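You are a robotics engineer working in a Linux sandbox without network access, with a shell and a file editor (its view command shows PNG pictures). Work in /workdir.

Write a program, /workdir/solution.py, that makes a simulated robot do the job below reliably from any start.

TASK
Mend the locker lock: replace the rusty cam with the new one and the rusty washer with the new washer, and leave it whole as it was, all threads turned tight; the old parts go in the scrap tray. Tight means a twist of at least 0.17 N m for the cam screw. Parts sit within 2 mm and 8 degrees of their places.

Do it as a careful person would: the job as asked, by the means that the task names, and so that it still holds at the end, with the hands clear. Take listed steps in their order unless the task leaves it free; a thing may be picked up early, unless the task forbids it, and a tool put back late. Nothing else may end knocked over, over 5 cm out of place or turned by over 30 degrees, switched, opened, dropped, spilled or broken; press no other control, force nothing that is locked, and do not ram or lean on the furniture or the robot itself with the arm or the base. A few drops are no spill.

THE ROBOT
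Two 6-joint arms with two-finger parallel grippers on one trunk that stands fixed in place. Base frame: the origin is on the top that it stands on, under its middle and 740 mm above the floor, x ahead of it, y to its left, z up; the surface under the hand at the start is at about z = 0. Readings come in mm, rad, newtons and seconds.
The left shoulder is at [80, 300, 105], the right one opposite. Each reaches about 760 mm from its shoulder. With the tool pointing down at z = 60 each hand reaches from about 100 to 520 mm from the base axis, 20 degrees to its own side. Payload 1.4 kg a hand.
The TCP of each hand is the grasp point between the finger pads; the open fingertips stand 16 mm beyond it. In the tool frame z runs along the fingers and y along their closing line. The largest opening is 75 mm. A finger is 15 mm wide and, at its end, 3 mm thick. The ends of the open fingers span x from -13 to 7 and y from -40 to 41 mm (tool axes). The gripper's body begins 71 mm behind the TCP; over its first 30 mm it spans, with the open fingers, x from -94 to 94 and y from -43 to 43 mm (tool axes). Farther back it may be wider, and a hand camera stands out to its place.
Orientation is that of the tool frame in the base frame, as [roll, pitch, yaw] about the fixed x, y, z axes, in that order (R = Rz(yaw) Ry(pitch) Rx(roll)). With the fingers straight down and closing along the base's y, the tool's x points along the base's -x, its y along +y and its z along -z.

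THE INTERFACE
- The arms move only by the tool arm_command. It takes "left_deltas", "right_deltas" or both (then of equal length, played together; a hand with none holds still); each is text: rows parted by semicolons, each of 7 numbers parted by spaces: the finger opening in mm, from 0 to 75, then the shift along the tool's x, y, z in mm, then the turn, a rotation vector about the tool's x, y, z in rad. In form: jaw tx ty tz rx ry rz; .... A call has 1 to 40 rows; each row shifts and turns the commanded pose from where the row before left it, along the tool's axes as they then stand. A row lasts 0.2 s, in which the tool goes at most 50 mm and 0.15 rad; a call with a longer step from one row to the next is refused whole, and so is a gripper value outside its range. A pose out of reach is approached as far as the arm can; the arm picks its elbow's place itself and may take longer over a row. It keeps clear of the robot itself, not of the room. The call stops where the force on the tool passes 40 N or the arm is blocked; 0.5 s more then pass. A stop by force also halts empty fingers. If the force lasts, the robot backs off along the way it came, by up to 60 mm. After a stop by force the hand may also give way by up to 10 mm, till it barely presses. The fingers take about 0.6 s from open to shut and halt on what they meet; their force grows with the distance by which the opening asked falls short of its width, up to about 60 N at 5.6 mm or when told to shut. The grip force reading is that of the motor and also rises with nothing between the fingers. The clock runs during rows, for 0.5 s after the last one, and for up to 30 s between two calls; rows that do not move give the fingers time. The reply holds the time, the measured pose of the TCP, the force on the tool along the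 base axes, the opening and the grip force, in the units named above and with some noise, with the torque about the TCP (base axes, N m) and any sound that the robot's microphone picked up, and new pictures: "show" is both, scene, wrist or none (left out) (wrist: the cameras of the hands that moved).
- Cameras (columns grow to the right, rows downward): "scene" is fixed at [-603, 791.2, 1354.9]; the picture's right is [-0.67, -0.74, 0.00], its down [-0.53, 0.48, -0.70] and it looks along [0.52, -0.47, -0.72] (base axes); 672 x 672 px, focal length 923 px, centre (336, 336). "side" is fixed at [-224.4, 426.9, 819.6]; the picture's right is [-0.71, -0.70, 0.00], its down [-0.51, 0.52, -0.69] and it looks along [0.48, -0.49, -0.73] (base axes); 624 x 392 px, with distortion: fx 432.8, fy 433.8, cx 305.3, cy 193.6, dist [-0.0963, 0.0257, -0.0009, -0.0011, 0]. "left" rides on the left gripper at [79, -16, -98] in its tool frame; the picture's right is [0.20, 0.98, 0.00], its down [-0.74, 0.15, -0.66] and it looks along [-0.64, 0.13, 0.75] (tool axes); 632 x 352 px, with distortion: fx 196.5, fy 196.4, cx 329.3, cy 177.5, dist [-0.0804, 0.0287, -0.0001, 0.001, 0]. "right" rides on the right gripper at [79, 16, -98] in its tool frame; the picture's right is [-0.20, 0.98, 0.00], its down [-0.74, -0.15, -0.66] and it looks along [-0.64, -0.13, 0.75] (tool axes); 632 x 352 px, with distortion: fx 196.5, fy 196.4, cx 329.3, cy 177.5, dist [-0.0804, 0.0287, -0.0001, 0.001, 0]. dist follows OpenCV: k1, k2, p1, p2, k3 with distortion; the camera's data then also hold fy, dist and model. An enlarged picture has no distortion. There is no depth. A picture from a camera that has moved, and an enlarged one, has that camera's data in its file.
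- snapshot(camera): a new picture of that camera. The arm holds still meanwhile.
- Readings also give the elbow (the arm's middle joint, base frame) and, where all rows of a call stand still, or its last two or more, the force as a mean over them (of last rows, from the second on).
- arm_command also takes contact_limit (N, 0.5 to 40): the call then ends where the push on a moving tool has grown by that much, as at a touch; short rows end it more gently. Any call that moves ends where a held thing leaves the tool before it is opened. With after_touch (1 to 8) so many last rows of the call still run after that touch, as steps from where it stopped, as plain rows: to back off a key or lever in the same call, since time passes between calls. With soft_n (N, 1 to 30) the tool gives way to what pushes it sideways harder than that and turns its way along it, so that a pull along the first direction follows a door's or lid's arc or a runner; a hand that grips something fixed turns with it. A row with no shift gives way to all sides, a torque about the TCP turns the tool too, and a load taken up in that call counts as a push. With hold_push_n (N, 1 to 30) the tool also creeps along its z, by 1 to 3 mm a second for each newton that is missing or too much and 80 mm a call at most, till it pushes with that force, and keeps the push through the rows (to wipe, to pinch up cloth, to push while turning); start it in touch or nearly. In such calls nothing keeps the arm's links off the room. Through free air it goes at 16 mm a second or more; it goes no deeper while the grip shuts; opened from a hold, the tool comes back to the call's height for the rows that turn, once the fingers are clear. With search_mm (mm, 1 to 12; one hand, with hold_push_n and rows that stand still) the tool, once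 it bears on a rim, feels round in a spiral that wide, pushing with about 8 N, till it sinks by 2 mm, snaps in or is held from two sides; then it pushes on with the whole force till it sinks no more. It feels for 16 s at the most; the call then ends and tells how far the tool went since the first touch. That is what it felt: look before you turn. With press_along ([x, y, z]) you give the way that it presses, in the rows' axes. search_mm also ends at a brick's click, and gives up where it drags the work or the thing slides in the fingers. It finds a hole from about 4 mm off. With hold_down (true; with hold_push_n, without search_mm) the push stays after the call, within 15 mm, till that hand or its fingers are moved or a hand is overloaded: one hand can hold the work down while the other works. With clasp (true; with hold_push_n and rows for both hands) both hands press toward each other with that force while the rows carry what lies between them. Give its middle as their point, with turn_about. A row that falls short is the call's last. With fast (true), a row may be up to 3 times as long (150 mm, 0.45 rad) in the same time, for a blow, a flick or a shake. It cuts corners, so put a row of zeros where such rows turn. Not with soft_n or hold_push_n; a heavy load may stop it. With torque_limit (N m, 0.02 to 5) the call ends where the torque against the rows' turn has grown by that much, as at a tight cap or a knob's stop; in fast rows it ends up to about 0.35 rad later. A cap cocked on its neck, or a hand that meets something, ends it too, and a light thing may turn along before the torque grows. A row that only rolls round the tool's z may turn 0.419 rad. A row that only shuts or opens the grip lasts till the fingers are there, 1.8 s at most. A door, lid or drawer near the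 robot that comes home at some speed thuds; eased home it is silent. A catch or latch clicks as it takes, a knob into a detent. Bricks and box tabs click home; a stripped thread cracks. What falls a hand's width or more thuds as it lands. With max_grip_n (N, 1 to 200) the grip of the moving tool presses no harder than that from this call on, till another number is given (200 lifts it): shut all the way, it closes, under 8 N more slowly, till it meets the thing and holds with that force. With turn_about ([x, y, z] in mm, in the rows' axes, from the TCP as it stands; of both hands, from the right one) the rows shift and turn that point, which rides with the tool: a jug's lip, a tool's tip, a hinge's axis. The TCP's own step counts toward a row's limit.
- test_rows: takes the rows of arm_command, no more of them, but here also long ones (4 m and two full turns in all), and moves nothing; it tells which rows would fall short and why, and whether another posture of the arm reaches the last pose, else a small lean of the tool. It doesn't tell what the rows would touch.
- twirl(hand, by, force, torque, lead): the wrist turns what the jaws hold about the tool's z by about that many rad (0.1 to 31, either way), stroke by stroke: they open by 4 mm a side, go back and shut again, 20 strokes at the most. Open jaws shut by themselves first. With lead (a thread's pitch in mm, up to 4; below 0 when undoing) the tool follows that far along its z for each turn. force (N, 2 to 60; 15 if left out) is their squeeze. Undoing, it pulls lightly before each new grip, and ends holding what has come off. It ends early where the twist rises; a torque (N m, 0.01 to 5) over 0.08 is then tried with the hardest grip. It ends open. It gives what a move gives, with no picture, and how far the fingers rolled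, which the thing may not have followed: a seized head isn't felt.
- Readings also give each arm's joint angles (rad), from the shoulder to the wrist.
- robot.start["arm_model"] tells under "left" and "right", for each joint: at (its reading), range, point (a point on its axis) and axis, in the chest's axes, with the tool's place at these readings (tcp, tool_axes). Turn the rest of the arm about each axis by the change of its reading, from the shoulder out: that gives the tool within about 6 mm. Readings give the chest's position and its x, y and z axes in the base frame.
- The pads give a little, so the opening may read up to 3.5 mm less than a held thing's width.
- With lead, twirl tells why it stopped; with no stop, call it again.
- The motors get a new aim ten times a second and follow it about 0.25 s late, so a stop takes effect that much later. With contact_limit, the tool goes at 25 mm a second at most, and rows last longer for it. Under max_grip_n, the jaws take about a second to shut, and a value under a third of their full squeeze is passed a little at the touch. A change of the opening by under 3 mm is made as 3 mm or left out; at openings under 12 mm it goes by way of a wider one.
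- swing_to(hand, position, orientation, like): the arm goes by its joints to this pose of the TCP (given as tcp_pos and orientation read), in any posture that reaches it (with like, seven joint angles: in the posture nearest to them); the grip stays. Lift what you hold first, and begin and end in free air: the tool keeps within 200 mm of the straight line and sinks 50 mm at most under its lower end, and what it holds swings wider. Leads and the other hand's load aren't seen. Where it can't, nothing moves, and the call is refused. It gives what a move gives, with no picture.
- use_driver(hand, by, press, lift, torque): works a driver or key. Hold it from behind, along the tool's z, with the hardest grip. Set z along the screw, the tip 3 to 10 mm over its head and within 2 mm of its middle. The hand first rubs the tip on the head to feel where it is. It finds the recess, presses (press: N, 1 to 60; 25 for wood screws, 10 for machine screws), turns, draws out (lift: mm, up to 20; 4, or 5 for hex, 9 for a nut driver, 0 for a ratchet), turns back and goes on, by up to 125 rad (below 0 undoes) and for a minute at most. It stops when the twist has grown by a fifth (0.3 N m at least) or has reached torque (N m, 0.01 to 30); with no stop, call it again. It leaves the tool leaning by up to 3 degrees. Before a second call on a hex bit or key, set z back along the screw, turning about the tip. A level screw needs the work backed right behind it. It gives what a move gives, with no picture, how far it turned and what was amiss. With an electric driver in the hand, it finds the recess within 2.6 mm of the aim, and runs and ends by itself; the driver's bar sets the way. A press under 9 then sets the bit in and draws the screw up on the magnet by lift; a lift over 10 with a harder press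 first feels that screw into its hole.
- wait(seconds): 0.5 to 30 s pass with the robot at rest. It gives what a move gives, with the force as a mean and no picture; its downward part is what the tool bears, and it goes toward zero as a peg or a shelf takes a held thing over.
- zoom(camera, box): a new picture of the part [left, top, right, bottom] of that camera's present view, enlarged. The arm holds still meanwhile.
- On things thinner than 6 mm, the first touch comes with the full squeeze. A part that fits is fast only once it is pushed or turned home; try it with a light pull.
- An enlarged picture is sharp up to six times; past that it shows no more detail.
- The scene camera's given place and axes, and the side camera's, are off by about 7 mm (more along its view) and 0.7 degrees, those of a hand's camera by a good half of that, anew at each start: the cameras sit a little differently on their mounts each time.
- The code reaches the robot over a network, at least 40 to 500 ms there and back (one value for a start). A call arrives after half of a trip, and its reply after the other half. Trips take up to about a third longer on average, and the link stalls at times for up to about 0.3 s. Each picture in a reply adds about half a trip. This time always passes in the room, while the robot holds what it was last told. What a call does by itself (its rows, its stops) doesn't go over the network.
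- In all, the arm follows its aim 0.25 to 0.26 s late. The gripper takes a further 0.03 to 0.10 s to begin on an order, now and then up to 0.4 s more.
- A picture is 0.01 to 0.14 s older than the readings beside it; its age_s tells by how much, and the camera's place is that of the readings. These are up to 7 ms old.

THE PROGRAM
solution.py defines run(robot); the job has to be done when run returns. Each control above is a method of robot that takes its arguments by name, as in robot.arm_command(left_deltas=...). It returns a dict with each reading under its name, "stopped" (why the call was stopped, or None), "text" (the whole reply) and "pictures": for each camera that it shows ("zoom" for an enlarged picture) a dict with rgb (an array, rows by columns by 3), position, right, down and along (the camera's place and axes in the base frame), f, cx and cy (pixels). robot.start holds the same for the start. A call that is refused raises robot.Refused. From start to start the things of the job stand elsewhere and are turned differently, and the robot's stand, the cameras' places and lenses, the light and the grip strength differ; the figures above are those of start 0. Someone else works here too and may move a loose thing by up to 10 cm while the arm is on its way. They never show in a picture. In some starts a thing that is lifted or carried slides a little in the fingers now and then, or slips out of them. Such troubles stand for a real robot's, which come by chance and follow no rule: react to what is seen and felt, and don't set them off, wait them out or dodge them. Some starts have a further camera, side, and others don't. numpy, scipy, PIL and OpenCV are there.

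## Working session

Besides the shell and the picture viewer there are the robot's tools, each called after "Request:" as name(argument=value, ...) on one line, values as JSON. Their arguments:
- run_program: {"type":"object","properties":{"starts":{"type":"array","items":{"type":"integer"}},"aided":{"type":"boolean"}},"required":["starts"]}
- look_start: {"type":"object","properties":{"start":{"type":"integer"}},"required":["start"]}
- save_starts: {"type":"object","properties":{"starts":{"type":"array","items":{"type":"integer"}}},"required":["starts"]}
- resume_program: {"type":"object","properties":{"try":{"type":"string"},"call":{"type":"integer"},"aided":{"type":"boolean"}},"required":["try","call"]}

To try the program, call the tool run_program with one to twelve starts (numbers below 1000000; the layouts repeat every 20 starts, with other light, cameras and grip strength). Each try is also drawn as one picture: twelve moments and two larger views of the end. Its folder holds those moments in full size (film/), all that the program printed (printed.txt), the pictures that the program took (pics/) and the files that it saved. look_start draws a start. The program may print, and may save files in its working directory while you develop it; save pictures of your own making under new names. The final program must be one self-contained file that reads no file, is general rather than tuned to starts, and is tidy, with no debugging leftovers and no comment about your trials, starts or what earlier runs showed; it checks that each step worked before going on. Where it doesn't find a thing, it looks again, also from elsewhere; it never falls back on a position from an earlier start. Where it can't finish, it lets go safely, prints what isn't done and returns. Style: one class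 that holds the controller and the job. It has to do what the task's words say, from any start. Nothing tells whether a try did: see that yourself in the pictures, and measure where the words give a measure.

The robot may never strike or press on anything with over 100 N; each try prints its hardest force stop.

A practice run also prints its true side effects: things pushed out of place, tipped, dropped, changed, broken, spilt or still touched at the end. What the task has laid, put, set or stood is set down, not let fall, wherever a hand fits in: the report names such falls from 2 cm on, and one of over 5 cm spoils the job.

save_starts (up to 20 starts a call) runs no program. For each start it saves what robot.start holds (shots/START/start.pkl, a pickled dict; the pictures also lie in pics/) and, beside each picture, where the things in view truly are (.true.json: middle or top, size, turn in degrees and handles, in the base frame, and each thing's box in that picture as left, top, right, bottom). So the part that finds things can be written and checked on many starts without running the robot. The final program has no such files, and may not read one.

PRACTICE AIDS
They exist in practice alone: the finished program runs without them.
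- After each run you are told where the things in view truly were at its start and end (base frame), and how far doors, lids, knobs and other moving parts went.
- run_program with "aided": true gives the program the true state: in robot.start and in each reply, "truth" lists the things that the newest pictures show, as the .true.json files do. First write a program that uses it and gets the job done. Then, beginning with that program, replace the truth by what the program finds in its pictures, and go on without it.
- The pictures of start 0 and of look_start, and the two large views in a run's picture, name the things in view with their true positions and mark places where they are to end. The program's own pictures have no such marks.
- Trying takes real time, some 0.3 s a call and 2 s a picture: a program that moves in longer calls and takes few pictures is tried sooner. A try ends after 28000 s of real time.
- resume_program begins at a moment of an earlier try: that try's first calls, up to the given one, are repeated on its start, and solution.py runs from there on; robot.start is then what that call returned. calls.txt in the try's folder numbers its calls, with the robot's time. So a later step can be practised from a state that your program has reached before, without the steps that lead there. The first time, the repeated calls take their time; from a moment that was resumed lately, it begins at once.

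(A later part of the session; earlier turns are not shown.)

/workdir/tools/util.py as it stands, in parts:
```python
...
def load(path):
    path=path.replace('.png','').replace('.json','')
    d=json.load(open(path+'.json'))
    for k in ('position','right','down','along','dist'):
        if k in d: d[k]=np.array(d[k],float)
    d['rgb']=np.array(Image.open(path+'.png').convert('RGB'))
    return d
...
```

```bash
cd /workdir && cat src/75_parts.py src/78_seat.py src/90_job.py
```

```text
    # -- planning

    def obstacles(self, hand, name):
        found = [(np.eye(4), MAST), (level(self.lock_for(hand)), DOOR), (self.places["board"], FITTINGS),
                 (self.places["tray"], TRAY_WALLS)]
        if name == "new washer":
            found.append((self.places["board"] @ shift(24.5, 25, 11), SPARE_CAM))
        return [(inverse(pose @ shift(*top)), np.array([length, width]) / 2, radius)
                for pose, boxes in found for top, length, width, radius in boxes]

    def lock_for(self, hand):
        return self.places["lock"] if hand.lock is None else hand.lock

    def awkwardness(self, hand, pose, opening, obstacles):
        """What speaks against a tool pose: a lean, a far-turned wrist, and things close to the hand."""
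        roll = abs(self.heading(hand, pose) - self.bearing(hand, pose[:3, 3]))
        slope = np.degrees(np.arcsin(pose[2, 1]))
        cost = (tilt_of(pose) / 9) ** 2 + (slope / 7) ** 2 + (roll / 70) ** 4
        points = apply(pose, hand_points(opening))
        for into, half, radius in obstacles:
            local = apply(into, points)
            beside = np.linalg.norm(np.maximum(np.abs(local[:, :2]) - half, 0), axis=1) - radius
            inside = np.minimum((np.abs(local[:, :2]) - half).max(1), 0)
            gap = np.maximum(beside + inside, local[:, 2]).min()
            cost += 12 * np.exp(-max(gap, -6) / 3) + 2 * np.exp(-max(gap, 0) / 15)
        return cost

    def within_reach(self, hand, pose, slack):
        """Whether the arm takes a pose with so many mm to spare, and without meeting the robot's feet."""
        outward = spin(z=self.bearing(hand, pose[:3, 3]))[:3, 0]
        above = shift(*outward * slack) @ shift(z=HOVER) @ pose
        if not all(self.posture(hand, each, .08)[1] for each in (pose, above)):
            return False
        for away in self.from_feet(hand, pose):
            closer = shift(*away / np.linalg.norm(away) * -slack / 4) @ pose
            way = [*np.linspace(hand.aim, self.overhead(hand, pose), 6)[1:],
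                   *(self.posture(hand, shift(z=z) @ closer)[0] for z in (HOVER + 10, 0))]
            probe = Record(command=hand.command, jaw=hand.jaw)
            rows = ";".join(self.row(probe, self.forward(hand, joints)[0]) for joints in way)
            if "fall short" in self.robot.test_rows(**{hand.name + "_deltas": rows})["text"]:
                return False
        return True

    def best(self, options, slacks):
        """The cheapest option whose poses are all within its hand's reach, or None."""
        options = sorted(options, key=lambda each: each.cost)
        for slack, option in product(slacks, options):
            if all(self.within_reach(option.hand, pose, slack) for pose in option.poses[::-1]):
                return Record(**vars(option), slack=slack)
        return None

    def grips(self, hand, name, toll=0):
        """The ways for a hand to take a part. A new part that can't be fitted so must be taken twice."""
        shape, part, obstacles = THINGS[name][0], self.places[name], self.obstacles(hand, name)
        seats = [self.lock_for(hand) @ spin(z=yaw) for yaw in range(0, 360, shape.period)]
        mounted, new = self.on_lock(part), name in NEW_PARTS
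        depth = GRIP_DEPTH + 2 * (mounted and name == "rusty washer")
        for (heading, offset, width, cost), lean in product(shape.grips, LEANS + STEEP_LEANS * (not mounted)):
            grip = shift(offset, 0, -depth) @ reaching(heading, lean)
            pose = part @ grip
            more, play = min((self.awkwardness(hand, pose, width + play, obstacles) + 14 / play, play)
                             for play in (14, 7))
            cost += more + mounted * (lean / 7.5) ** 2
            cost += sum(5 * np.exp(-np.linalg.norm(self.miss(pose, other)[3:]) / .4) for other in self.failed)
            option = partial(Record, hand=hand, grip=grip, width=width, opening=width + play)
            if cost < HOPELESS:
                yield option(cost=toll + cost + RELAY_COST * new, poses=[pose])
            if cost < HOPELESS and new and lean in LEANS:
                costs = [self.awkwardness(hand, seat @ grip, width, ()) + (lean / 9) ** 2 for seat in seats]
                yield option(cost=toll + cost + min(costs), poses=[pose, seats[np.argmin(costs)] @ grip])

    def drops(self, hand, place, middle=(0, 0, 16)):
        """The ways to lay a part, whose middle is given in the tool frame, in the tray or on the board."""
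        obstacles = [(inverse(shift(*top)), np.zeros(2), radius) for top, _, _, radius in MAST]
        taken = self.laid + [self.places[name][:3, 3] for name in NEW_PARTS]
        for spot, turn, lean in product(SPOTS[place], (-80, -40, 0, 40, 80), LEANS):
            point = apply(self.places[place], spot)
            pose = shift(*point) @ reaching(self.bearing(hand, point) + turn, lean)
            pose = shift(*(point - apply(pose, middle))[:2]) @ pose
            crowded = sum(8 * np.exp(-np.linalg.norm((point - other)[:2]) / 30) for other in taken)
            yield Record(cost=self.awkwardness(hand, pose, 40, obstacles) + crowded + abs(spot[1]) / 12,
                         hand=hand, poses=[pose], point=point)

    def choose_grip(self, name):
        """The best grip of either hand. The right one may have to put the screw away, which counts."""
        options = []
        for hand in self.hands:
            if hand.held and self.plan_block() is None:
                continue
            toll = PARKING_COST * bool(hand.held)
            if name in NEW_PARTS:
                toll += PARKING_COST * (hand.lock is None)
            else:
                drop = self.best(self.drops(hand, "tray"), (15,))
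                toll += RELAY_COST if drop is None else drop.cost
            options += self.grips(hand, name, toll)
        direct = [option for option in options if option.cost < RELAY_COST]
        plan = self.best(direct, (15, 4)) or self.best(options, (15, 4))
        if plan is None:
            raise Unfinished(f"the {name} is out of reach")
        return plan

    # -- carrying parts

    def see_held(self, hand, also=None):
        """Measure the held plate anew. Gives its pose, None if it is gone, and the picture."""
        held = hand.held
        shape, colour, _ = THINGS[held.name]
        guess = hand.pose @ held.pose
        middle = apply(guess, (*shape.face.mean(0), 0))
        if also is None:
            view = self.look(hand, middle, 1.4 * shape.size)
        else:
            view = self.look(hand, (middle + also) / 2, 70)
        if hand.width < held.width - 6:
            return None, view
        guess = hand.pose @ held.pose
        pose = measure(view, shape, [guess], colour, least=.75, reach=1.2, slack=(3, 3, 3, 6, 6, 6))
        if pose is None:
            ranked = candidates(view, shape, colour, guess, 8, (-12, 0, 12))
            starts = [each @ spin(*tilt) for _, each in ranked for tilt in ((0, 0), *arc(16)[:-1:12])]
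            starts += [hand.pose @ shift(z=15) @ spin(y=pivot) @ shift(z=-15) @ held.pose
                       for pivot in range(-48, 49, 12)]
            pose = measure(view, shape, starts, colour)
        if pose is not None:
            held.pose = inverse(hand.pose) @ pose
        return pose, view

    def pick(self, plan, name):
        """Take a cam or washer by its rim. Tells whether it is in the fingers."""
        hand = plan.hand
        self.make_room(hand)
        self.travel(hand, shift(z=HOVER + 10) @ plan.poses[0], jaw=60)
        if self.locate(hand, name, self.places[name], 40) is None:
            return False
        if np.linalg.norm((self.places[name] - self.places["board"])[:2, 3]) < 130:
            self.locate(hand, "board", self.places["board"], 40)
        plan = self.best(self.grips(hand, name), (min(8, plan.slack), 0))
        if plan is None:
            return False
        above = shift(z=HOVER) @ plan.poses[0]
        if np.linalg.norm(self.miss(hand.command, above)[3:]) > .5:
            self.travel(hand, above)
            if self.locate(hand, name, self.places[name], 15) is None:
                return False
        self.glide(hand, shift(z=18) @ self.places[name] @ plan.grip, jaw=plan.opening)
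        for height, play, tries in ((7, 1.5, 12), (.8, .7, 8), (0, .45, 4)):
            part = self.locate(hand, name, self.places[name], 7)
            if part is None or not self.trim(hand, part @ shift(z=height) @ plan.grip, (1, 1, play, 1.5), tries,
                                             learn=height > 1):
                self.failed.append(plan.poses[0])
                return False
        if hand.lock is None and name in OLD_PARTS and not self.failed:
            hand.lock = part @ shift(z=3 * (name == "rusty washer"))
        self.set_jaw(hand, 0)
        if -4 < hand.width - plan.width < 1.5:
            hand.held = Record(name=name, width=plan.width, pose=inverse(plan.grip))
            self.rise(hand, HOVER)
            if self.holds(hand):
                return True
        self.failed.append(plan.poses[0])
        self.let_go(hand, plan.opening)
        return False

    def fetch(self, name):
        """Get a cam or washer into the fingers of the better hand. Gives that hand."""
        self.failed = []
        for _ in range(7):
            plan = self.choose_grip(name)
            if plan.hand.held:
                self.park_screw()
                continue
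            try:
                if self.pick(plan, name):
                    return plan.hand
            except Unfinished:
                self.failed.append(plan.poses[0])
            self.find(plan.hand, name)
        raise Unfinished(f"the {name} can't be picked up")

    def lay_down(self, hand, place):
        """Lay the held part in the tray or on the board. Tells whether it got there."""
        middle = apply(hand.held.pose, (*THINGS[hand.held.name][0].face.mean(0), 0))
        for _ in range(4):
            plan, known = self.best(self.drops(hand, place, middle), (15, 4)), self.places[place]
            if plan is None:
                return False
            self.make_room(hand)
            self.travel(hand, shift(z=70) @ plan.poses[0])
            seen = self.locate(hand, place, known, 40)
            if seen is None:
                self.find(hand, place)
            elif np.linalg.norm((seen - known)[:2, 3]) < 40:
                plan = self.best(self.drops(hand, place, middle), (5, 0)) or plan
                break
        else:
            raise Unfinished(f"the {place} isn't to be seen from close by")
        self.glide(hand, shift(z=62) @ plan.poses[0])
        if not self.holds(hand):
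            return False
        self.play(hand, self.line(hand, shift(z=-8) @ plan.poses[0], step=8))
        name, arrived = hand.held.name, self.holds(hand)
        self.places[name] = level(hand.pose @ hand.held.pose)
        self.laid.append(plan.point)
        self.let_go(hand, hand.held.width + 10)
        return arrived

    @staticmethod
    def holds(hand):
        return hand.held is not None and hand.width > max(hand.held.width - 12, 6)

    def in_tray(self, name):
        local = inverse(self.places["tray"]) @ self.places[name]
        return abs(local[0, 3]) < 62 and abs(local[1, 3]) < 52 and local[2, 3] < -5

    def regain(self, hand, name):
        """Set aside a part that the hand couldn't deliver, or let it be lost, and find it again."""
        if self.holds(hand) and not self.lay_down(hand, "board") and self.holds(hand):
            raise Unfinished(f"there is no place for the {name}")
        hand.held = None
        self.set_jaw(hand, 60)
        self.find(hand, name)

    # -- seating a plate

    @staticmethod
    def holding_at(hand, pose):
        """The tool pose that puts the held thing at a pose."""
        return pose @ inverse(hand.held.pose)

    def plan_seating(self, hand, shape):
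        """The best of the poses in which the held plate fits the spindle, or None."""
        seats = [self.lock_for(hand) @ spin(z=yaw) for yaw in range(0, 360, shape.period)]
        for seat in sorted(seats, key=lambda each: self.awkwardness(hand, self.holding_at(hand, each), 30, ())):
            pose = self.holding_at(hand, seat)
            if tilt_of(pose) < max(LEANS) + 5 and self.within_reach(hand, pose, 0):
                return seat
        return None

    def see_beneath(self, hand, also=None):
        """Measure the held plate. Gives its pose or None, and the picture of what shows past it."""
        part, view = self.see_held(hand, also)
        if part is not None:
            view.screens.append(plate_screen(view, part, THINGS[hand.held.name][0].outline))
        return part, view

    def steer_on(self, hand, lock):
        """Nudge the held plate about on the spindle's end, which shows in its hole, until it sinks."""
        before = np.inf
        for _ in range(14):
            part, view = self.see_beneath(hand)
            if part is None or (height := (inverse(lock) @ part)[2, 3]) < .7:
                return
            end = lock @ shift(z=height - ON_SPINDLE)
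            seen = search(view, SPINDLE, end, 4, yaws=(0,), heights=(0,), least=.5,
                          slack=(3, 3, .01, .01, .01, 1.5))
            aside = np.inf if seen is None else np.linalg.norm((inverse(seen) @ part)[:2, 3])
            if max(aside, before) < .45 and height < ON_SPINDLE:
                return
            stuck = max(.7, .75 * before) < aside
            before = np.inf if stuck else aside
            goal = (end if seen is None else seen) @ shift(z=ON_SPINDLE + (.4 if stuck else -1.1))
            self.trim(hand, self.holding_at(hand, goal), (.15, .15, .45, 2), 1, False, hand.held.pose)

    def press_home(self, hand, depth):
        """Push the held plate down. Tells whether the square then keeps it from turning and shows in its hole."""
        pressed, yaws = shift(z=-13 - depth) @ hand.pose @ hand.held.pose, []
        self.play(hand, self.line(hand, self.holding_at(hand, pressed), step=3, start=hand.joints))
        for turn in (-12, 12, 2):
            self.play(hand, self.line(hand, self.holding_at(hand, pressed @ spin(z=turn))))
            yaws.append(yaw_of(inverse(pressed) @ hand.pose @ hand.held.pose))
        part, view = self.see_held(hand)
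        if part is None or yaws[1] - yaws[0] > 16:
            return False
        spindle = part @ shift(z=depth)
        bore = search(view, BORE, spindle, 2, yaws=(0,), heights=(0,), least=.5, slack=(2, 2, *[.01] * 4))
        return bore is not None and np.linalg.norm((inverse(spindle) @ bore)[:2, 3]) < .9

    def see_lock(self, hand, lock):
        """Measure the lock past the held plate. None if either isn't to be seen."""
        cam = THINGS[hand.held.name][0] is CAM
        radius = 30 if hand.lock is None else 12
        for clear in (22, -22, 0) if cam and hand.held.pose[0, 0] > .5 else (0, 18, -18):
            self.glide(hand, self.holding_at(hand, lock @ shift(0, clear, 40)))
            part, view = self.see_beneath(hand, lock[:3, 3])
            if part is None:
                return None
            seen = search(view, LOCK_WITH_WASHER if cam else BARE_LOCK, lock, radius, yaws=(0,),
                          heights=np.linspace(-radius, radius, 3) / 4, least=.5,
                          slack=np.array([4, 4, 2, .7, .7, 1.5]) * radius / 12)
            if seen is not None:
                return seen
        return None

    def seat(self, hand):
        """Put the held plate on the spindle. Tells whether it lies there."""
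        shape = THINGS[hand.held.name][0]
        lock = self.plan_seating(hand, shape)
        if lock is None:
            return False
        self.travel(hand, self.holding_at(hand, shift(z=40) @ lock))
        for _ in range(3):
            lock = self.see_lock(hand, lock)
            if lock is None:
                return False
            for _ in range(2):
                self.glide(hand, self.holding_at(hand, lock @ shift(z=14)))
                for height, tolerance, tries in ((5, (.6, .6, 1, 1), 6), (2.5, (.4, .4, .5, 2), 1)):
                    goal = self.holding_at(hand, lock @ shift(z=height))
                    self.trim(hand, goal, tolerance, tries, tries > 1, hand.held.pose)
                self.steer_on(hand, lock)
                if self.press_home(hand, 3 * (shape is WASHER)):
                    self.let_go(hand, hand.held.width + 12)
                    return True
                blocked = (inverse(lock) @ hand.pose @ hand.held.pose)[2, 3]
                lock = lock @ shift(z=np.clip(blocked + 1 - ON_SPINDLE, -3, 3))
                self.rise(hand, 20)
                if not self.holds(hand):
                    return False
        return False

    # -- the job

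    def get_ready(self):
        names = ["tray", "new cam", "new washer", "board", "lock"]
        for hand in self.hands:
            self.make_room(hand)
            self.calibrate(hand)
            names = self.spot(hand, names)
        if names:
            self.survey(names, self.right)
        self.map_lock()

    def scrap(self, name):
        """Take an old part off the lock and lay it in the tray."""
        known = self.right.lock if self.left.lock is None else self.left.lock
        self.places[name] = known @ shift(z=-3 * (name == "rusty washer"))
        for _ in range(5):
            hand = self.fetch(name)
            if self.lay_down(hand, "tray"):
                self.find(hand, "tray")
            else:
                self.regain(hand, name)
            if self.in_tray(name):
                return
        raise Unfinished(f"the {name} doesn't get into the tray")

    def fit_new(self, name):
        """Put a new part on the spindle."""
        for _ in range(5):
            hand = self.fetch(name)
            if self.seat(hand):
                return
            self.regain(hand, name)
        raise Unfinished(f"the {name} doesn't go onto the spindle")

    def put_screw_back(self):
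        if self.screw_parked:
            self.unpark_screw()
        self.start_thread()
        self.screw_in(5.5)

    def inspect(self):
        """See that the new cam lies as the old one did, under a screw that is down."""
        heading = np.median(list(self.ring))
        self.play(self.right, self.orbit(self.lock_at, heading, 22), jaw=50)
        cam = self.see_base(STACK, self.lock_at(heading), 5, 0)[0]
        if cam is None or abs(yaw_of(inverse(self.lock_at(heading)) @ cam)) > 8:
            raise Unfinished("the cam doesn't lie as it did")

    def withdraw(self):
        """Set down whatever is still held and take both hands out of the way."""
        for hand in sorted(self.hands, key=lambda each: each.pose[1, 3] * each.side):
            with suppress(Unfinished, self.robot.Refused):
                if self.holds(hand) and hand.held.name == "screw":
                    self.park_screw()
                elif self.holds(hand):
                    self.lay_down(hand, "board")
            with suppress(Unfinished, self.robot.Refused):
                if self.holds(hand):
                    self.play(hand, self.line(hand, shift(z=-hand.pose[2, 3]) @ hand.pose), contact_limit=6)
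                self.set_jaw(hand, max(hand.width + 10, 24))
                self.park(hand)

    def run(self):
        steps = [("find the parts", self.get_ready),
                 ("take the screw out", self.unscrew),
                 *[(f"scrap the {name}", partial(self.scrap, name)) for name in OLD_PARTS],
                 *[(f"fit the {name}", partial(self.fit_new, name)) for name in NEW_PARTS],
                 ("put the screw back and tighten it", self.put_screw_back),
                 ("check the lock", self.inspect)]
        try:
            while steps:
                steps[0][1]()
                steps.pop(0)
            print("Done: the lock is mended and the old parts are in the tray.")
        except (Unfinished, self.robot.Refused) as trouble:
            print(f"Stopped, as {trouble}. Not done: {'; '.join(name for name, _ in steps)}.")
        self.withdraw()


def run(robot):
    LockRepair(robot).run()
```

```bash
cd /workdir && cat tools/dev.py mk.py build.sh tools/sum.sh tools/seg.sh tools/ed.py; ls runs | tail -30
```

```text
import sys,pickle,glob,os,traceback; sys.path.insert(0,'/workdir')
import core
from core import *
np.set_printoptions(precision=2,suppress=True,linewidth=200)
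LOG=open('log.txt','w')
def log(*a): print(*a,file=LOG,flush=True)
class Counted:
    def __init__(s,robot,n=0): s.r=robot;s.n=n;s.start=robot.start;s.Refused=robot.Refused;s.last=robot.start;s.truth={}
    def __getattr__(s,name):
        f=getattr(s.r,name)
        def call(**kw):
            r=f(**kw);s.n+=1
            if 'time_s' in r: s.last=r
            for t in r.get('truth',[]): s.truth[t['name']]=t
            if r.get('stopped'): log(s.n,'STOP',r['stopped'][:110])
            for l in r.get('text','').split('\n'):
                if 'sound' in l or 'heard' in l or 'out of reach' in l: log(s.n,'SOUND',l[:170])
            return r
        return call
NAMES={id(v):k for k,v in vars(core).items() if isinstance(v,Record)}
FITS=[];CUR=[None]
_measure=core.measure
def measure(view,shape,starts,colour=None,least=.55,**o):
    got=[];_fit=core.fit
    def fit(*a,**k): got.append(_fit(*a,**k));return got[-1]
    core.fit=fit
    try: r=_measure(view,shape,starts,colour,least,**o)
    finally: core.fit=_fit
    b=max(got,key=lambda f:f.score);J=CUR[0];n=NAMES.get(id(shape),'?')
    FITS.append((view.n,n,view.pose,b.pose,apply(b.pose,shown_edges(view,shape,b.pose)[:,:3]),r is not None))
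    log(view.n,'  fit',n,'OK' if r is not None else 'NO',f'{b.score:.2f} {b.share:.2f}',b.pose[:3,3],f'yaw {yaw_of(b.pose):.1f}',np.degrees(b.pose[:2,2]).round(1))
    return r
core.measure=measure
class Dev(LockRepair):
    def __init__(s,robot,resume=None):
        CUR[0]=s;s.nudges=[]
        if resume is None: super().__init__(Counted(robot))
        else:
            d=pickle.load(open(resume,'rb'));n=d.pop('n');s.__dict__.update(d);s.robot=Counted(robot,n);s.nudges=[]
            for h in s.hands: h.limits=np.array(pickle.load(open('/workdir/shots/0/start.pkl','rb'))['arm_model'][h.name]['range'])[JOINTS]+(.015,-.015)
    def mark(s,name):
        d={k:v for k,v in s.__dict__.items() if k not in('robot','nudges')};d['n']=s.robot.n
        pickle.dump(d,open(name+'.pkl','wb'));log(s.robot.n,'MARK',name,s.robot.last['time_s'])
    def look(s,*a,**k):
        v=super().look(*a,**k);v.n=s.robot.n;return v
    def nudge(s,hand,step,learn=True):
        q=hand.joints;b=hand.breakaway.copy();r=super().nudge(hand,step,learn);s.nudges.append((hand.name,step,hand.joints-q,b,learn));return r
    def trim(s,hand,goal,*a,**k):
        n=s.robot.n;P=k.get('point',FINGERTIPS);e0=s.miss(hand.pose@P,goal@P);r=super().trim(hand,goal,*a,**k);e=s.miss(hand.pose@P,goal@P)
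        if k.get('tries',1)==0: return r
        log(s.robot.n,'  trim',r,s.robot.n-n,e0[:3].round(1),'->',e[:3],np.degrees(e[3:]).round(1));return r
    def say(s,*a):
        log(s.robot.n,*a)
    def true(s,*names):
        return [(n,s.robot.truth[n]['centre'],s.robot.truth[n]['yaw'],s.robot.truth[n]['tilt']) for n in names if n in s.robot.truth]
    def done(s): pickle.dump((FITS,s.nudges),open('fits.pkl','wb'))
def traced(name):
    def f(s,*a,**k):
        r=getattr(LockRepair,name)(s,*a,**k)
        log(s.robot.n,name,[x if isinstance(x,(str,int)) else round(x,2) if isinstance(x,float) else getattr(x,'name','.') for x in a],'->',r if isinstance(r,(str,bool,float,int,np.bool_)) else '','w',s.left.width,s.right.width,'t',s.robot.last['time_s']);return r
    setattr(Dev,name,f)
for n in ('calibrate','map_lock','pick','lay_down','let_go','seat','lower_screw','start_thread','screw_in','tighten','find','regain','survey','pinch_head','withdraw','in_tray'): traced(n)
def marked(name):
    def f(s,*a):
        r=getattr(LockRepair,name)(s,*a);s.mark('_'.join([name,*a]).replace(' ','_'));return r
    setattr(Dev,name,f)
for n in ('get_ready','unscrew','scrap','fit_new','park_screw','unpark_screw','start_thread'): marked(n)
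def twist(s,turn,*a,**k):
    h=s.right;r=LockRepair.twist(s,turn,*a,**k)
    log(s.robot.n,'  twist',turn,k,'did',round(r.turned,1),'rise',round(r.rise,1),'w',h.width,s.robot.last['right_ft_torque'][2],s.robot.last['right_grasp_force'],'RESISTED' if r.resisted else '');return r
Dev.twist=twist
def see_screw(s,*a):
    r=LockRepair.see_screw(s,*a);log(s.robot.n,'  screw height',round(r[1],2),s.true('cam screw','new cam'));return r
Dev.see_screw=see_screw
def follow_hole(s,shape,g):
    r=LockRepair.follow_hole(s,shape,g);h=s.right;f=r@spin(z=s.heading(h,h.pose)-yaw_of(r));log(s.robot.n,'  tip',(inverse(f)@h.pose@h.held.pose@SCREW_TIP)[:3,3].round(1));return r
Dev.follow_hole=follow_hole
def steer_on(s,hand,lock):
    n=s.robot.n;s.steer=[];s._lock=lock;LockRepair.steer_on(s,hand,lock);s._lock=None
    log(s.robot.n,'  steer',(s.robot.n-n+1)//2,' '.join(s.steer),'z',round((inverse(lock)@hand.pose@hand.held.pose)[2,3],1),s.true(hand.held.name))
Dev.steer_on=steer_on
_search=core.search
def search(view,shape,guess,*a,**k):
    r=_search(view,shape,guess,*a,**k);J=CUR[0]
    if shape is SPINDLE and getattr(J,'_lock',None) is not None:
        h=[h for h in J.hands if h.held and h.held.name!='screw'][0];p=h.pose@h.held.pose
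        J.steer.append('none' if r is None else '%.1f,%.1f,%.1f'%(*(inverse(r@spin(z=J.heading(h,h.pose)-yaw_of(r)))@p)[:2,3],(inverse(J._lock)@p)[2,3]))
    return r
core.search=search
def press_home(s,hand,depth):
    ys=[];_play=s.play
    def play(*a,**k): r=_play(*a,**k);ys.append(round(yaw_of(hand.pose),1));return r
    s.play=play
    try: r=LockRepair.press_home(s,hand,depth)
    finally: del s.play
    log(s.robot.n,'press_home',r,ys,s.true(hand.held.name),s.robot.last[hand.name+'_wrist_force'],'t',s.robot.last['time_s']);return r
Dev.press_home=press_home
def best(s,options,slacks):
    p=LockRepair.best(s,options,slacks)
    if p is None or hasattr(p,'grip'): log(s.robot.n,'  plan',p and f"{p.hand.name} cost {p.cost:.1f} h{wrap(yaw_of(p.grip)+180)%360:.0f} l{tilt_of(p.grip):.0f} open {p.opening} slack {p.slack}")
    return p
Dev.best=best
_sr=core.search_red
def search_red(view,shape,guess):
    r=_sr(view,shape,guess);log(view.n,'  red',None if r is None else (r[:3,3].round(1),round(yaw_of(r))))
    p=guess if r is None else r;FITS.append((view.n,'TRAY',view.pose,p,apply(p,shown_edges(view,shape,p)[:,:3]),r is not None));return r
core.search_red=search_red
_U=core.Unfinished
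_U.__init__=lambda s,*a:(Exception.__init__(s,*a),log('UNFINISHED',*a,[f.name for f in traceback.extract_stack()[-8:-1]]))[0]
def go(robot,body,resume=None):
    J=Dev(robot,resume)
    try: body(J)
    except Exception: print(traceback.format_exc()[-700:])
    finally: J.done()
"""mk.py [body] : solution.py = snapshot of core.py + dev logging"""
import sys,subprocess
subprocess.run('./build.sh',check=True)
dev=open('/workdir/tools/dev.py').read()
dev=dev.replace("; sys.path.insert(0,'/workdir')\nimport core\nfrom core import *\n","\nclass _G:\n    def __getattr__(s,k): return globals()[k]\n    def __setattr__(s,k,v): globals()[k]=v\ncore=_G()\n").replace('vars(core)','dict(globals())')
body=sys.argv[1] if len(sys.argv)>1 else "def run(robot): go(robot,lambda J:J.run())"
open('/workdir/solution.py','w').write(open('/workdir/core.py').read()+'\n\n'+dev+'\n'+body+'\n')
#!/bin/sh
cd /workdir && cat src/*.py > core.py && python3 -c "import core"
#!/bin/bash
# sum.sh RUN : one block per start with marks and troubles
for d in /workdir/runs/$1_start*; do echo "== ${d##*start}: $(tail -1 $d/printed.txt | cut -c1-150) [$(tail -1 $d/calls.txt)]"
grep -a "MARK" $d/log.txt | awk '{printf "%s:%s ", $3,$1}' | sed 's/scrap_rusty_/r/g; s/fit_new_new_/n/g; s/_screw//g; s/get_ready/rdy/; s/start_thread/thr/'; echo
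grep -a "UNFIN\|STOP\|SOUND\|> False\|regain\|survey" $d/log.txt | grep -av "torque" | cut -c1-110 | head -${2:-8}; done
#!/bin/bash
awk -v a=$2 -v b=$3 '$1>=a && $1<=b' /workdir/runs/$1/log.txt | cut -c1-${4:-130} | sed 's/np.float64//g; s/  */ /g'
def edit(p,*pairs):
    p='/workdir/'+p;s=open(p).read()
    for a,b in pairs:
        if isinstance(a,tuple):
            i=s.index(a[0]);j=s.index(a[1],i) if a[1] else len(s);s=s[:i]+b+s[j:]
        else:
            assert a in s,(p,a);s=s.replace(a,b)
    open(p,'w').write(s)
042_start13
042_start17
042_start5
042_start7
042_start8
043_start3
044_start8
045_start17
046_start20
046_start26
046_start27
046_start33
047_start27
047_start33
048_start40
048_start42
048_start43
048_start45
048_start47
048_start53
048_start56
048_start58
049_start63
049_start66
049_start67
049_start68
049_start73
049_start76
049_start78
049_start79
```

```bash
cd /workdir && tools/sum.sh 049 10; ls runs/049_start67; python3 -c "
import cv2
a=cv2.imread('start0/pics/000_side.png');cv2.imwrite('pics/a.png',a)"
```

```text
== 63: Done: the lock is mended and the old parts are in the tray. [499 847.3 s arm_command]
rdy:37 unscrew:141 rcam:173 rwasher:197 nwasher:251 ncam:363 thr:390 
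23 survey ['.', 'right'] ->  w 60.0 60.0 t 26.4
268 pick ['.', 'new cam'] -> False w 38.2 9.2 t 447.1
293 pick ['.', 'new cam'] -> False w 60.2 9.0 t 477.4
== 66: Done: the lock is mended and the old parts are in the tray. [477 861.0 s arm_command]
rdy:30 unscrew:136 park:158 rcam:183 rwasher:208 nwasher:300 ncam:338 unpark:353 thr:374 
226 pick ['.', 'new washer'] -> False w 60.0 46.4 t 414.2
246 pick ['.', 'new washer'] -> False w 60.0 39.4 t 440.0
== 67: Stopped, as the screw has left the fingers. Not done: put the screw back and tighten it; check the lock. [1039 1195.7 s arm_command]
rdy:38 unscrew:137 rcam:169 rwasher:194 nwasher:374 ncam:720 
26 survey ['.', 'right'] ->  w 60.0 60.0 t 32.1
207 pick ['.', 'new washer'] -> False w 46.1 9.6 t 408.4
237 pick ['.', 'new washer'] -> False w 46.1 9.6 t 422.5
269 pick ['.', 'new washer'] -> False w 46.1 9.6 t 443.1
303 SOUND left hand out of reach, approached as far as the arm can: row 1 (row 1: the arm would meet the robot
312 seat ['left'] -> False w 30.4 9.6 t 476.5
324 regain ['left', 'new washer'] ->  w 60.6 9.6 t 495.5
642 seat ['left'] -> False w 22.6 9.6 t 806.4
654 regain ['left', 'new cam'] ->  w 59.7 9.6 t 822.8
855 lower_screw ['.', '.', np.float64(146.03)] -> False w 35.4 9.3 t 1010.6
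== 68: Done: the lock is mended and the old parts are in the tray. [472 879.0 s arm_command]
rdy:28 unscrew:140 rcam:165 rwasher:198 park:231 nwasher:291 ncam:344 unpark:358 thr:377 
236 pick ['.', 'new washer'] -> False w 41.4 45.9 t 438.4
294 pick ['.', 'new cam'] -> False w 59.6 44.4 t 522.0
== 73: Stopped, as the screw can't be taken from the block. Not done: put the screw back and tighten it; check the lock. [496 640.0 s arm_command]
rdy:30 unscrew:146 park:171 rcam:199 rwasher:232 nwasher:376 ncam:435 
UNFINISHED the screw can't be taken from the block ['run', 'go', '<lambda>', 'run', 'put_screw_back', 'f', 'un
== 76: Done: the lock is mended and the old parts are in the tray. [417 784.5 s arm_command]
rdy:26 unscrew:133 park:151 rcam:176 rwasher:203 nwasher:242 ncam:285 unpark:298 thr:319 
== 78: Stopped, as the lock isn't to be seen from close by. Not done: find the parts; take the screw out; scrap the rusty cam; scrap the rusty washer; fit th [22 31.0 s arm_command]

UNFINISHED the lock isn't to be seen from close by ['go', '<lambda>', 'run', 'f', 'get_ready', 'f', 'map_lock'
== 79: Stopped, as the screw has left the fingers. Not done: fit the new cam; put the screw back and tighten it; check the lock. [518 786.0 s arm_command]
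rdy:29 unscrew:121 rcam:196 rwasher:223 nwasher:467 
140 pick ['.', 'rusty cam'] -> False w 38.0 8.8 t 293.0
146 pick ['.', 'rusty cam'] -> False w 38.0 8.8 t 305.6
152 pick ['.', 'rusty cam'] -> False w 38.0 8.8 t 321.4
158 pick ['.', 'rusty cam'] -> False w 60.1 8.8 t 336.0
166 survey ['.', 'left'] ->  w 60.1 8.8 t 350.1
484 pick ['.', 'new cam'] -> False w 38.5 9.1 t 727.9
503 pick ['.', 'new cam'] -> False w 38.5 9.1 t 752.6
507 STOP stopped in row 12 (right hand): the held thing left the tool; the commanded pose is now the measured 
513 lower_screw ['.', '.', np.float64(121.91)] -> False w 38.5 0.0 t 774.9
UNFINISHED the screw has left the fingers ['<lambda>', 'run', 'f', 'fit_new', 'fetch', 'f', 'park_screw']
calls.txt
film
film.png
fit_new_new_cam.pkl
fit_new_new_washer.pkl
fits.pkl
get_ready.pkl
log.txt
pics
printed.txt
scrap_rusty_cam.pkl
scrap_rusty_washer.pkl
solution.py
unscrew.pkl
```

View /workdir/start0/pics/000_side.png

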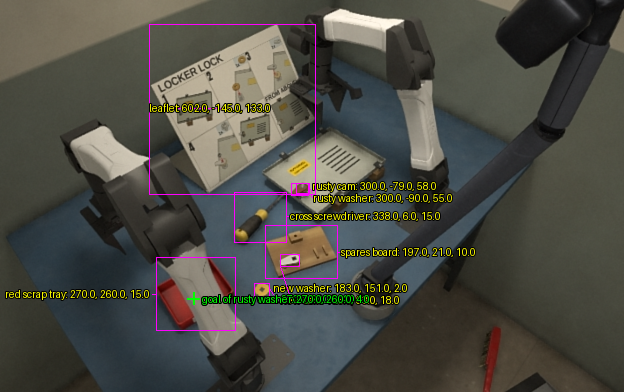

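```bash
cd /workdir && tools/seg.sh 049_start66 208 250 120; echo; tools/seg.sh 049_start68 231 240 120; tools/seg.sh 049_start68 290 300 120
```

```text
208 red (array([214.4, 166.8, 37.1]), 80)
208 find ['right', 'tray'] -> w 60.0 42.4 t 388.7
208 in_tray ['rusty washer'] -> True w 60.0 42.4 t 388.7
208 MARK scrap_rusty_washer 388.7
209 plan right cost 22.8 h45 l10 open 46 slack 15
211 fit WASHER OK 0.83 0.61 [ 201.66 -154.63 9.46] yaw 66.2 [ 11.7 -20.3]
212 fit BOARD OK 0.76 0.58 [171.44 -83.47 8.14] yaw 122.6 [-0. -0.9]
212 plan right cost 26.8 h30 l10 open 46 slack 8
214 fit WASHER OK 0.90 0.62 [ 200.31 -156.62 9.3 ] yaw 66.5 [ 11.9 -19.9]
226 trim False 12 [ -0. -5.1 -13. ] -> [-3.4 -5.66 -2.27] [-0.1 -0.8 -0.4]
226 pick ['.', 'new washer'] -> False w 60.0 46.4 t 414.2
228 fit WASHER OK 0.90 0.54 [ 199.85 -157.52 9.81] yaw 66.3 [ 11. -19.5]
228 find ['right', 'new washer'] -> w 60.0 46.4 t 416.0
229 plan right cost 27.2 h45 l10 open 46 slack 15
231 fit WASHER OK 0.83 0.61 [ 202.12 -154.66 9.37] yaw 66.6 [ 11.4 -20. ]
232 fit BOARD OK 0.76 0.58 [171.7 -84.13 8.15] yaw 122.8 [-0.3 -0.7]
232 plan right cost 33.5 h30 l10 open 39 slack 8
234 fit WASHER OK 0.89 0.62 [ 200.56 -156.79 9.03] yaw 66.4 [ 11.8 -19.9]
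246 trim False 12 [ 0.5 -5.3 -13.1] -> [-3.32 -6.86 -2.05] [-0.7 -0.6 -0.3]
246 pick ['.', 'new washer'] -> False w 60.0 39.4 t 440.0
248 fit WASHER OK 0.90 0.54 [ 199.95 -157.26 9.63] yaw 66.5 [ 10.9 -19.5]
248 find ['right', 'new washer'] -> w 60.0 39.4 t 441.8
249 plan right cost 31.5 h45 l10 open 46 slack 15

231 let_go ['right', 24] -> w 41.4 24.1 t 427.6
231 MARK park_screw 427.6
231 plan right cost 6.4 h330 l0 open 46 slack 15
233 fit WASHER OK 0.86 0.69 [223.53 -88.03 3.96] yaw 164.5 [ 0.2 -1.2]
234 fit BOARD OK 0.90 0.65 [137.86 -2.3 11.07] yaw 67.8 [ 0.9 -0.7]
234 plan right cost 10.4 h345 l10 open 46 slack 8
236 fit WASHER NO 0.15 0.69 [224.37 -96.5 10.49] yaw 74.4 [-0.8 -1.5]
236 pick ['.', 'new washer'] -> False w 41.4 45.9 t 438.4
238 fit WASHER NO 0.13 0.38 [203.53 -52.64 19.74] yaw 126.1 [-0.5 -2.4]
238 fit WASHER NO 0.20 0.38 [ 189.75 -110.41 -17.25] yaw 88.6 [-27.3 11.1]
240 fit WASHER OK 0.98 0.50 [ 146.43 -132.62 6.35] yaw 64.5 [ 0.9 -0. ]
240 find ['right', 'new washer'] -> w 41.4 45.9 t 440.4
291 let_go ['right', 44] -> w 41.4 44.4 t 509.7
291 seat ['right'] -> True w 41.4 44.4 t 509.7
291 MARK fit_new_new_washer 509.7
291 plan left cost 38.4 h180 l20 open 38 slack 15
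294 fit CAM NO 0.43 0.73 [323.59 226.14 -4.42] yaw 85.5 [19.7 -7.8]
294 fit CAM NO 0.35 0.60 [323.25 222.42 -8.85] yaw 86.1 [-3.9 -0.5]
294 pick ['.', 'new cam'] -> False w 59.6 44.4 t 522.0
296 fit CAM NO 0.29 0.56 [292.69 241.53 -18.11] yaw 66.3 [12.6 -2.6]
296 fit CAM NO 0.27 0.68 [296.8 246.84 -36.21] yaw -106.0 [-15.1 27.1]
298 fit CAM OK 0.90 0.73 [111.03 27.43 20.97] yaw 70.7 [ 1.4 -1.1]
298 find ['left', 'new cam'] -> w 59.6 44.4 t 525.9
299 plan right cost 20.9 h0 l0 open 38 slack 15
```

```bash
cd /workdir && cat > /tmp/nud.py <<'E'
import sys,pickle,numpy as np
np.set_printoptions(precision=1,suppress=True,linewidth=200)
F,N=pickle.load(open(f'/workdir/runs/{sys.argv[1]}/fits.pkl','rb'))
a,b=int(sys.argv[2]),int(sys.argv[3])
for i,(n,s,d,br,l) in enumerate(N):
    if a<=i<b: print(i,n[0],s*1e3,'->',d*1e3, (br[(s>0).astype(int),np.arange(6)]*1e3).round(),l)
print(len(N))
E
python3 - <<'E'
import pickle,numpy as np
for r in ('049_start66','049_start63','049_start79'):
    F,N=pickle.load(open(f'/workdir/runs/{r}/fits.pkl','rb'))
    print(r,[i for i,(n,s,d,br,l) in enumerate(N) if np.abs(s-d).max()>.01])
E
```

```text
049_start66 [1, 56, 57, 58, 59, 60, 61, 62, 63, 64, 65, 66, 67, 68, 69, 70, 71, 72, 73, 74, 75, 76, 77, 78, 79, 80, 87, 88, 103, 110, 122, 130]
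049_start63 [0, 6, 37, 78, 79, 86, 89, 94, 100, 101]
049_start79 [30, 101, 156, 157, 158, 159, 160, 161, 162, 163, 164, 165, 166, 167, 168, 169, 170, 171, 172, 173, 174, 175, 176, 178, 179]
```

```bash
cd /workdir && python3 /tmp/nud.py 049_start66 55 72; python3 /tmp/nud.py 049_start66 80 92;  python3 /tmp/nud.py 049_start79 154 168; python3 /tmp/nud.py 049_start63 76 90
```

```text
55 r [ -5.6  30.    7.9  -9.1   5.  -12.4] -> [ -5.3  32.4   0.2 -13.8   0.6 -12.6] [10. 18. 14. 23. 23. 13.] True
56 r [-6.7 14.4 12.9  0.   7.7 -5.3] -> [-4.4  8.3  2.2 -5.2  0.8 -9.2] [10. 18. 16. 23. 25. 13.] True
57 r [-3.5  5.8 11.6  4.   5.5  3.1] -> [-1.2  0.6  0.7 -2.  -1.7 -1.2] [12. 18. 16. 13. 27. 13.] True
58 r [-3.1  4.6 11.7  5.3  6.3  3.9] -> [ 0.9  0.5  0.4 -1.1 -0.   1. ] [13. 20. 16. 15. 29. 15.] True
59 r [-3.7  3.7 11.7  5.9  6.7  3.5] -> [ 0.2  1.8 -1.5  0.5 -1.1  2.8] [15. 22. 16. 17. 29. 16.] True
60 r [-4.2  3.1 12.1  6.4  7.5  0. ] -> [-0.   0.2  0.3 -0.4  0.  -0. ] [16. 23. 16. 19. 29. 11.] True
61 r [-4.2  2.8 12.   6.6  7.4  0. ] -> [ 1.8 -0.2  0.2 -0.5 -0.   1.9] [16. 24. 16. 21. 29. 11.] True
62 r [-5.2  2.7 12.   6.7  8.5  0. ] -> [0. 0. 0. 0. 0. 0.] [16. 26. 16. 23. 29. 11.] True
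63 r [-5.2  2.7 12.   6.7  8.5  0. ] -> [-0.   0.2  0.3 -0.4 -0.  -0. ] [16. 27. 16. 25. 29. 11.] True
64 r [-5.2  2.3 12.   6.9  8.5  0. ] -> [-2.2  1.3 -0.5  1.  -1.  -0.7] [16. 29. 16. 27. 29. 11.] True
65 r [-4.1  1.8 11.9  6.6  8.3 -0.8] -> [ 0.4 -0.6  1.2 -1.9  1.1 -1.2] [16. 29. 16. 29. 29. 11.] True
66 r [-4.   1.3 11.8  7.3  7.7  1. ] -> [-2.2  2.5  0.1 -0.2 -1.  -2.8] [16. 30. 16. 30. 29. 16.] True
67 r [ -7.9  30.    7.3  -9.2   3.7 -11.2] -> [ -9.5  36.6   2.7 -22.9  -0.6 -10.5] [16. 30. 16. 23. 29. 11.] True
68 r [-7.9 11.8 12.6  4.6  5.4 -6.6] -> [-3.4 13.7  0.4 -3.7 -3.8 -9.7] [15. 30. 18. 30. 29. 11.] True
69 r [-6.7  0.  11.7  8.3  6.7  1.3] -> [-2.3 -0.2  0.2 -0.7 -2.2  1.5] [16. 24. 18. 30. 29. 18.] True
70 r [-5.7  0.  11.7  8.9  7.6 -1.1] -> [-6.7  1.1 -0.3  1.1 -7.  -7. ] [16. 24. 18. 30. 29.  9.] True
71 r [-3.1  0.  11.4  9.1  9.8  1.6] -> [ 2.4 -0.3  0.3 -0.7 -0.1  2.5] [15. 24. 18. 30. 29. 18.] True
157
80 r [ -6.1   5.3   4.4  -6.1   0.  -16.1] -> [ -9.7  12.6   4.9 -16.7  -2.7 -11.8] [15. 30. 17. 23. 21.  7.] True
81 r [  0.  -11.2   4.2   5.3  -1.1  -4.8] -> [ -2.7 -16.    1.2   6.   -1.9  -0.8] [13. 21. 17. 30. 21.  7.] True
82 r [ 0.   2.4  3.9  0.  -2.2 -8.1] -> [-1.7 10.3  0.  -0.8 -4.2 -6.9] [13. 27. 18. 20. 21.  9.] True
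83 r [  8.5  18.2   8.  -16.6  -6.2   0. ] -> [ 12.4  27.3  10.3 -16.7  -3.7   2.4] [11. 24. 20. 20. 20.  9.] False
84 r [ -2.  -10.4   0.   -1.3   2.5   3. ] -> [ -2.5 -18.9   0.4  -3.2   2.6   3.4] [13. 21. 25. 20. 29. 18.] False
85 r [ 0.5  2.4  4.  -1.8  0.   0. ] -> [-2.2  8.2  3.8 -5.5 -0.2 -1.7] [11. 24. 20. 20. 20.  9.] False
86 r [ 2.4 -5.1  0.   3.3  0.   3. ] -> [  0.8 -12.8   0.4   5.8  -2.3   5.9] [11. 21. 25. 30. 20. 18.] False
87 r [ 0.   3.   2.9 -4.4  0.  -6.4] -> [-1.4 13.6  1.6 -5.7 -1.9 -7.5] [13. 24. 20. 20. 20.  9.] False
88 r [ 1.5 -8.4  0.   1.8  2.3  2.7] -> [  4.4 -23.4   0.1   8.3   4.3   4. ] [11. 21. 25. 30. 29. 18.] False
89 r [-1.   9.2  3.8 -9.   0.  -2.2] -> [ -1.8  13.4   5.9 -14.5  -3.7  -4. ] [13. 24. 20. 20. 20.  9.] False
90 r [ 0.  -6.1  0.   2.4  3.   4.4] -> [ 2.4 -9.8 -0.4  2.1  2.6  7.2] [13. 21. 25. 30. 29. 18.] False
91 r [ 6.5  5.   2.6 -7.1  0.  -1. ] -> [ 6.8  6.1  6.4 -6.7 -2.1 -1.7] [11. 24. 20. 20. 20.  9.] False
157
154 l [  0.   -1.    0.    0.    6.  -10.1] -> [-0.5 -0.2 -0.1  1.   0.5 -5.3] [12. 40. 23. 30. 17. 17.] False
155 l [  0.    2.2   0.    0.    3.2 -13.8] -> [ 1.9  0.9 -0.3  0.6  1.3 -6.9] [12. 29. 23. 30. 17. 17.] False
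156 l [  8.3  23.8   5.3 -14.8  -4.4  12.9] -> [  9.   40.8   8.6 -15.9  -2.5   9.7] [11. 29. 17. 30. 18. 14.] True
157 l [  0.  -17.    0.   -8.1   0.9   1.6] -> [ -0.4 -34.3   0.1 -13.    1.8   0.1] [12. 40. 23. 30. 17. 14.] True
158 l [ 1.1 11.8  4.8  0.   0.   1. ] -> [ 2.9 29.2  9.7  2.5  0.   0.2] [11. 29. 16. 30. 19. 15.] True
159 l [  0.  -17.7  -2.8  -4.9   3.    1.9] -> [  0.5 -34.2  -2.  -10.8   3.    1. ] [12. 40. 23. 30. 16. 15.] True
160 l [ 0.  10.3  4.9  0.   0.7  1.2] -> [ 2.4 25.1  4.7  2.   3.7  2.4] [12. 29. 13. 27. 16. 16.] True
161 l [  0.  -13.3   0.   -2.1   0.9   0. ] -> [ -1.  -29.5   0.1  -1.7   1.6  -1. ] [12. 40. 23. 27. 15. 17.] True
162 l [ 0.  12.1  3.  -3.  -2.1  1.3] -> [-1.8 29.   1.3 -1.6 -3.8 -0.8] [12. 29. 13. 28. 19. 15.] True
163 l [  0.9 -14.2   0.    0.    0.    1.1] -> [  0.  -34.5   0.7  -1.2   0.7   4.6] [10. 40. 23. 28. 18. 16.] True
164 l [ 0.  15.2  3.3 -2.5 -1.9 -3.5] -> [-0.5 29.8  3.7 -1.9 -2.7 -6.2] [12. 29. 14. 28. 18. 17.] True
165 l [  0.  -12.1  -1.7   0.    0.    2. ] -> [  1.8 -22.7  -5.6   0.4   0.5   3.7] [12. 40. 23. 29. 18. 14.] True
166 l [ 0.   9.7  3.9  0.   2.  -1.3] -> [ 1.7 26.3  2.9 -0.8  2.1 -1.3] [12. 29. 14. 29. 14. 16.] True
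167 l [  0.  -14.3   0.    1.4   2.6   0.9] -> [  0.6 -30.7  -1.4   0.4   3.5   1.5] [12. 40. 21. 19. 14. 13.] True
180
76 l [ 0.   2.4  0.  -4.  -1.7 -4.5] -> [ 0.2  4.2  1.   0.1 -0.7 -4.1] [10. 25. 20. 21. 24. 12.] False
77 l [  0.   30.    3.1 -14.4  -6.3  -1.8] -> [  2.3  39.3   0.4 -13.2  -6.9  -3.7] [10. 25. 12. 21. 24. 12.] True
78 l [ -3.2  19.1   8.3 -18.6  -3.5  -1.6] -> [ -1.8  30.8   8.7 -16.1  -5.1  -0.4] [10. 25. 14. 21. 23. 11.] False
79 l [  0.  -11.    0.   -2.2   2.9   4.5] -> [  0.4 -21.4  -0.9  -0.4   3.5   4.8] [10. 30. 20. 21. 22. 12.] False
80 l [ 0.   5.6  4.9 -5.5  0.   0. ] -> [ 1.   9.5  5.7 -5.4 -0.9 -0.1] [10. 25. 14. 21. 23. 11.] False
81 l [-1.7 -4.3  0.  -1.2  0.   0. ] -> [ -1.1 -11.2   0.2  -1.    1.1   0.2] [10. 30. 20. 21. 23. 11.] False
82 l [ 0.   3.   3.4 -3.6  0.   0. ] -> [-0.5  9.6  0.   0.1 -0.9  0.4] [10. 25. 14. 21. 23. 11.] False
83 l [ 0.   1.1  0.  -4.7 -4.6 -3. ] -> [ 0.4  9.3  0.8 -1.5 -4.9 -0.7] [10. 25. 20. 21. 23. 11.] False
84 l [ 1.6 -6.9 -2.5  1.2  0.   0. ] -> [  2.1 -16.1  -3.5   1.5   2.3   0.2] [ 8. 30. 20. 19. 23. 11.] False
85 l [ 0.   4.9  4.8 -3.7 -1.7  0. ] -> [-2.6 11.5  5.  -2.  -2.5 -0.3] [10. 25. 14. 21. 23. 11.] False
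86 l [ 2.  -6.5  0.  -2.2  0.   0. ] -> [  0.6 -21.9  -0.7  -1.4  -0.2  -0.7] [ 8. 30. 20. 21. 23. 11.] False
87 l [  4.9  30.    4.  -16.6  -3.6   1.4] -> [  0.9  36.5   6.5 -15.   -2.5  -0.5] [ 8. 25. 14. 21. 23. 12.] True
88 l [ 3.9 -3.3  0.  -8.5 -2.9  0. ] -> [ 1.3 -5.3  0.5 -9.5 -6.1  0.9] [10. 30. 20. 21. 24. 11.] True
89 l [  2.2  18.3   9.9 -17.    0.   -3.1] -> [  1.9  31.6   9.3 -16.4  -0.1  -1.7] [11. 25. 12. 21. 22. 11.] False
181
```

```bash
cd /workdir && grep -a "left the tool" runs/0*/log.txt | cut -c1-110; ls runs | wc -l; ls -d runs/*/ | sed 's/runs\///; s/_start/:/; s/\///' | tr '\n' ' '; echo; grep -a -h "SOUND" runs/04*/log.txt | grep -av "out of reach" | cut -c1-150 | head -20
```

```text
runs/026_start0/log.txt:178 STOP stopped in row 1 (left hand): the held thing left the tool; the commanded pos
runs/035_start3/log.txt:326 STOP stopped in row 7 (right hand): the held thing left the tool; the commanded po
runs/036_start3/log.txt:405 STOP stopped in row 5 (right hand): the held thing left the tool; the commanded po
runs/039_start3/log.txt:536 STOP stopped in row 25 (right hand): the held thing left the tool; the commanded p
runs/048_start43/log.txt:153 STOP stopped in row 4 (left hand): the held thing left the tool; the commanded po
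runs/048_start47/log.txt:158 STOP stopped in row 1 (left hand): the held thing left the tool; the commanded po
runs/048_start56/log.txt:186 STOP stopped in row 3 (right hand): the held thing left the tool; the commanded p
runs/048_start58/log.txt:184 STOP stopped in row 4 (left hand): the held thing left the tool; the commanded po
runs/049_start67/log.txt:1030 STOP stopped in row 4 (right hand): the held thing left the tool; the commanded 
runs/049_start79/log.txt:507 STOP stopped in row 12 (right hand): the held thing left the tool; the commanded 
86
002:0 003:0 004:0 005:5 006:5 007:5 008:1 008:2 008:3 009:1 010:5 011:5 012:5 013:5 014:5 015:5 016:5 017:5 018:7 019:0 019:1 019:2 019:3 019:4 019:5 019:6 019:7 019:8 019:9 020:3 020:5 021:5 022:5 023:5 024:5 025:5 026:0 026:3 026:5 027:3 028:3 029:3 030:3 031:3 032:3 032:5 033:3 034:3 035:3 036:3 037:3 038:3 039:3 040:3 041:3 042:0 042:13 042:17 042:5 042:7 042:8 043:3 044:8 045:17 046:20 046:26 046:27 046:33 047:27 047:33 048:40 048:42 048:43 048:45 048:47 048:53 048:56 048:58 049:63 049:66 049:67 049:68 049:73 049:76 049:78 049:79 
```

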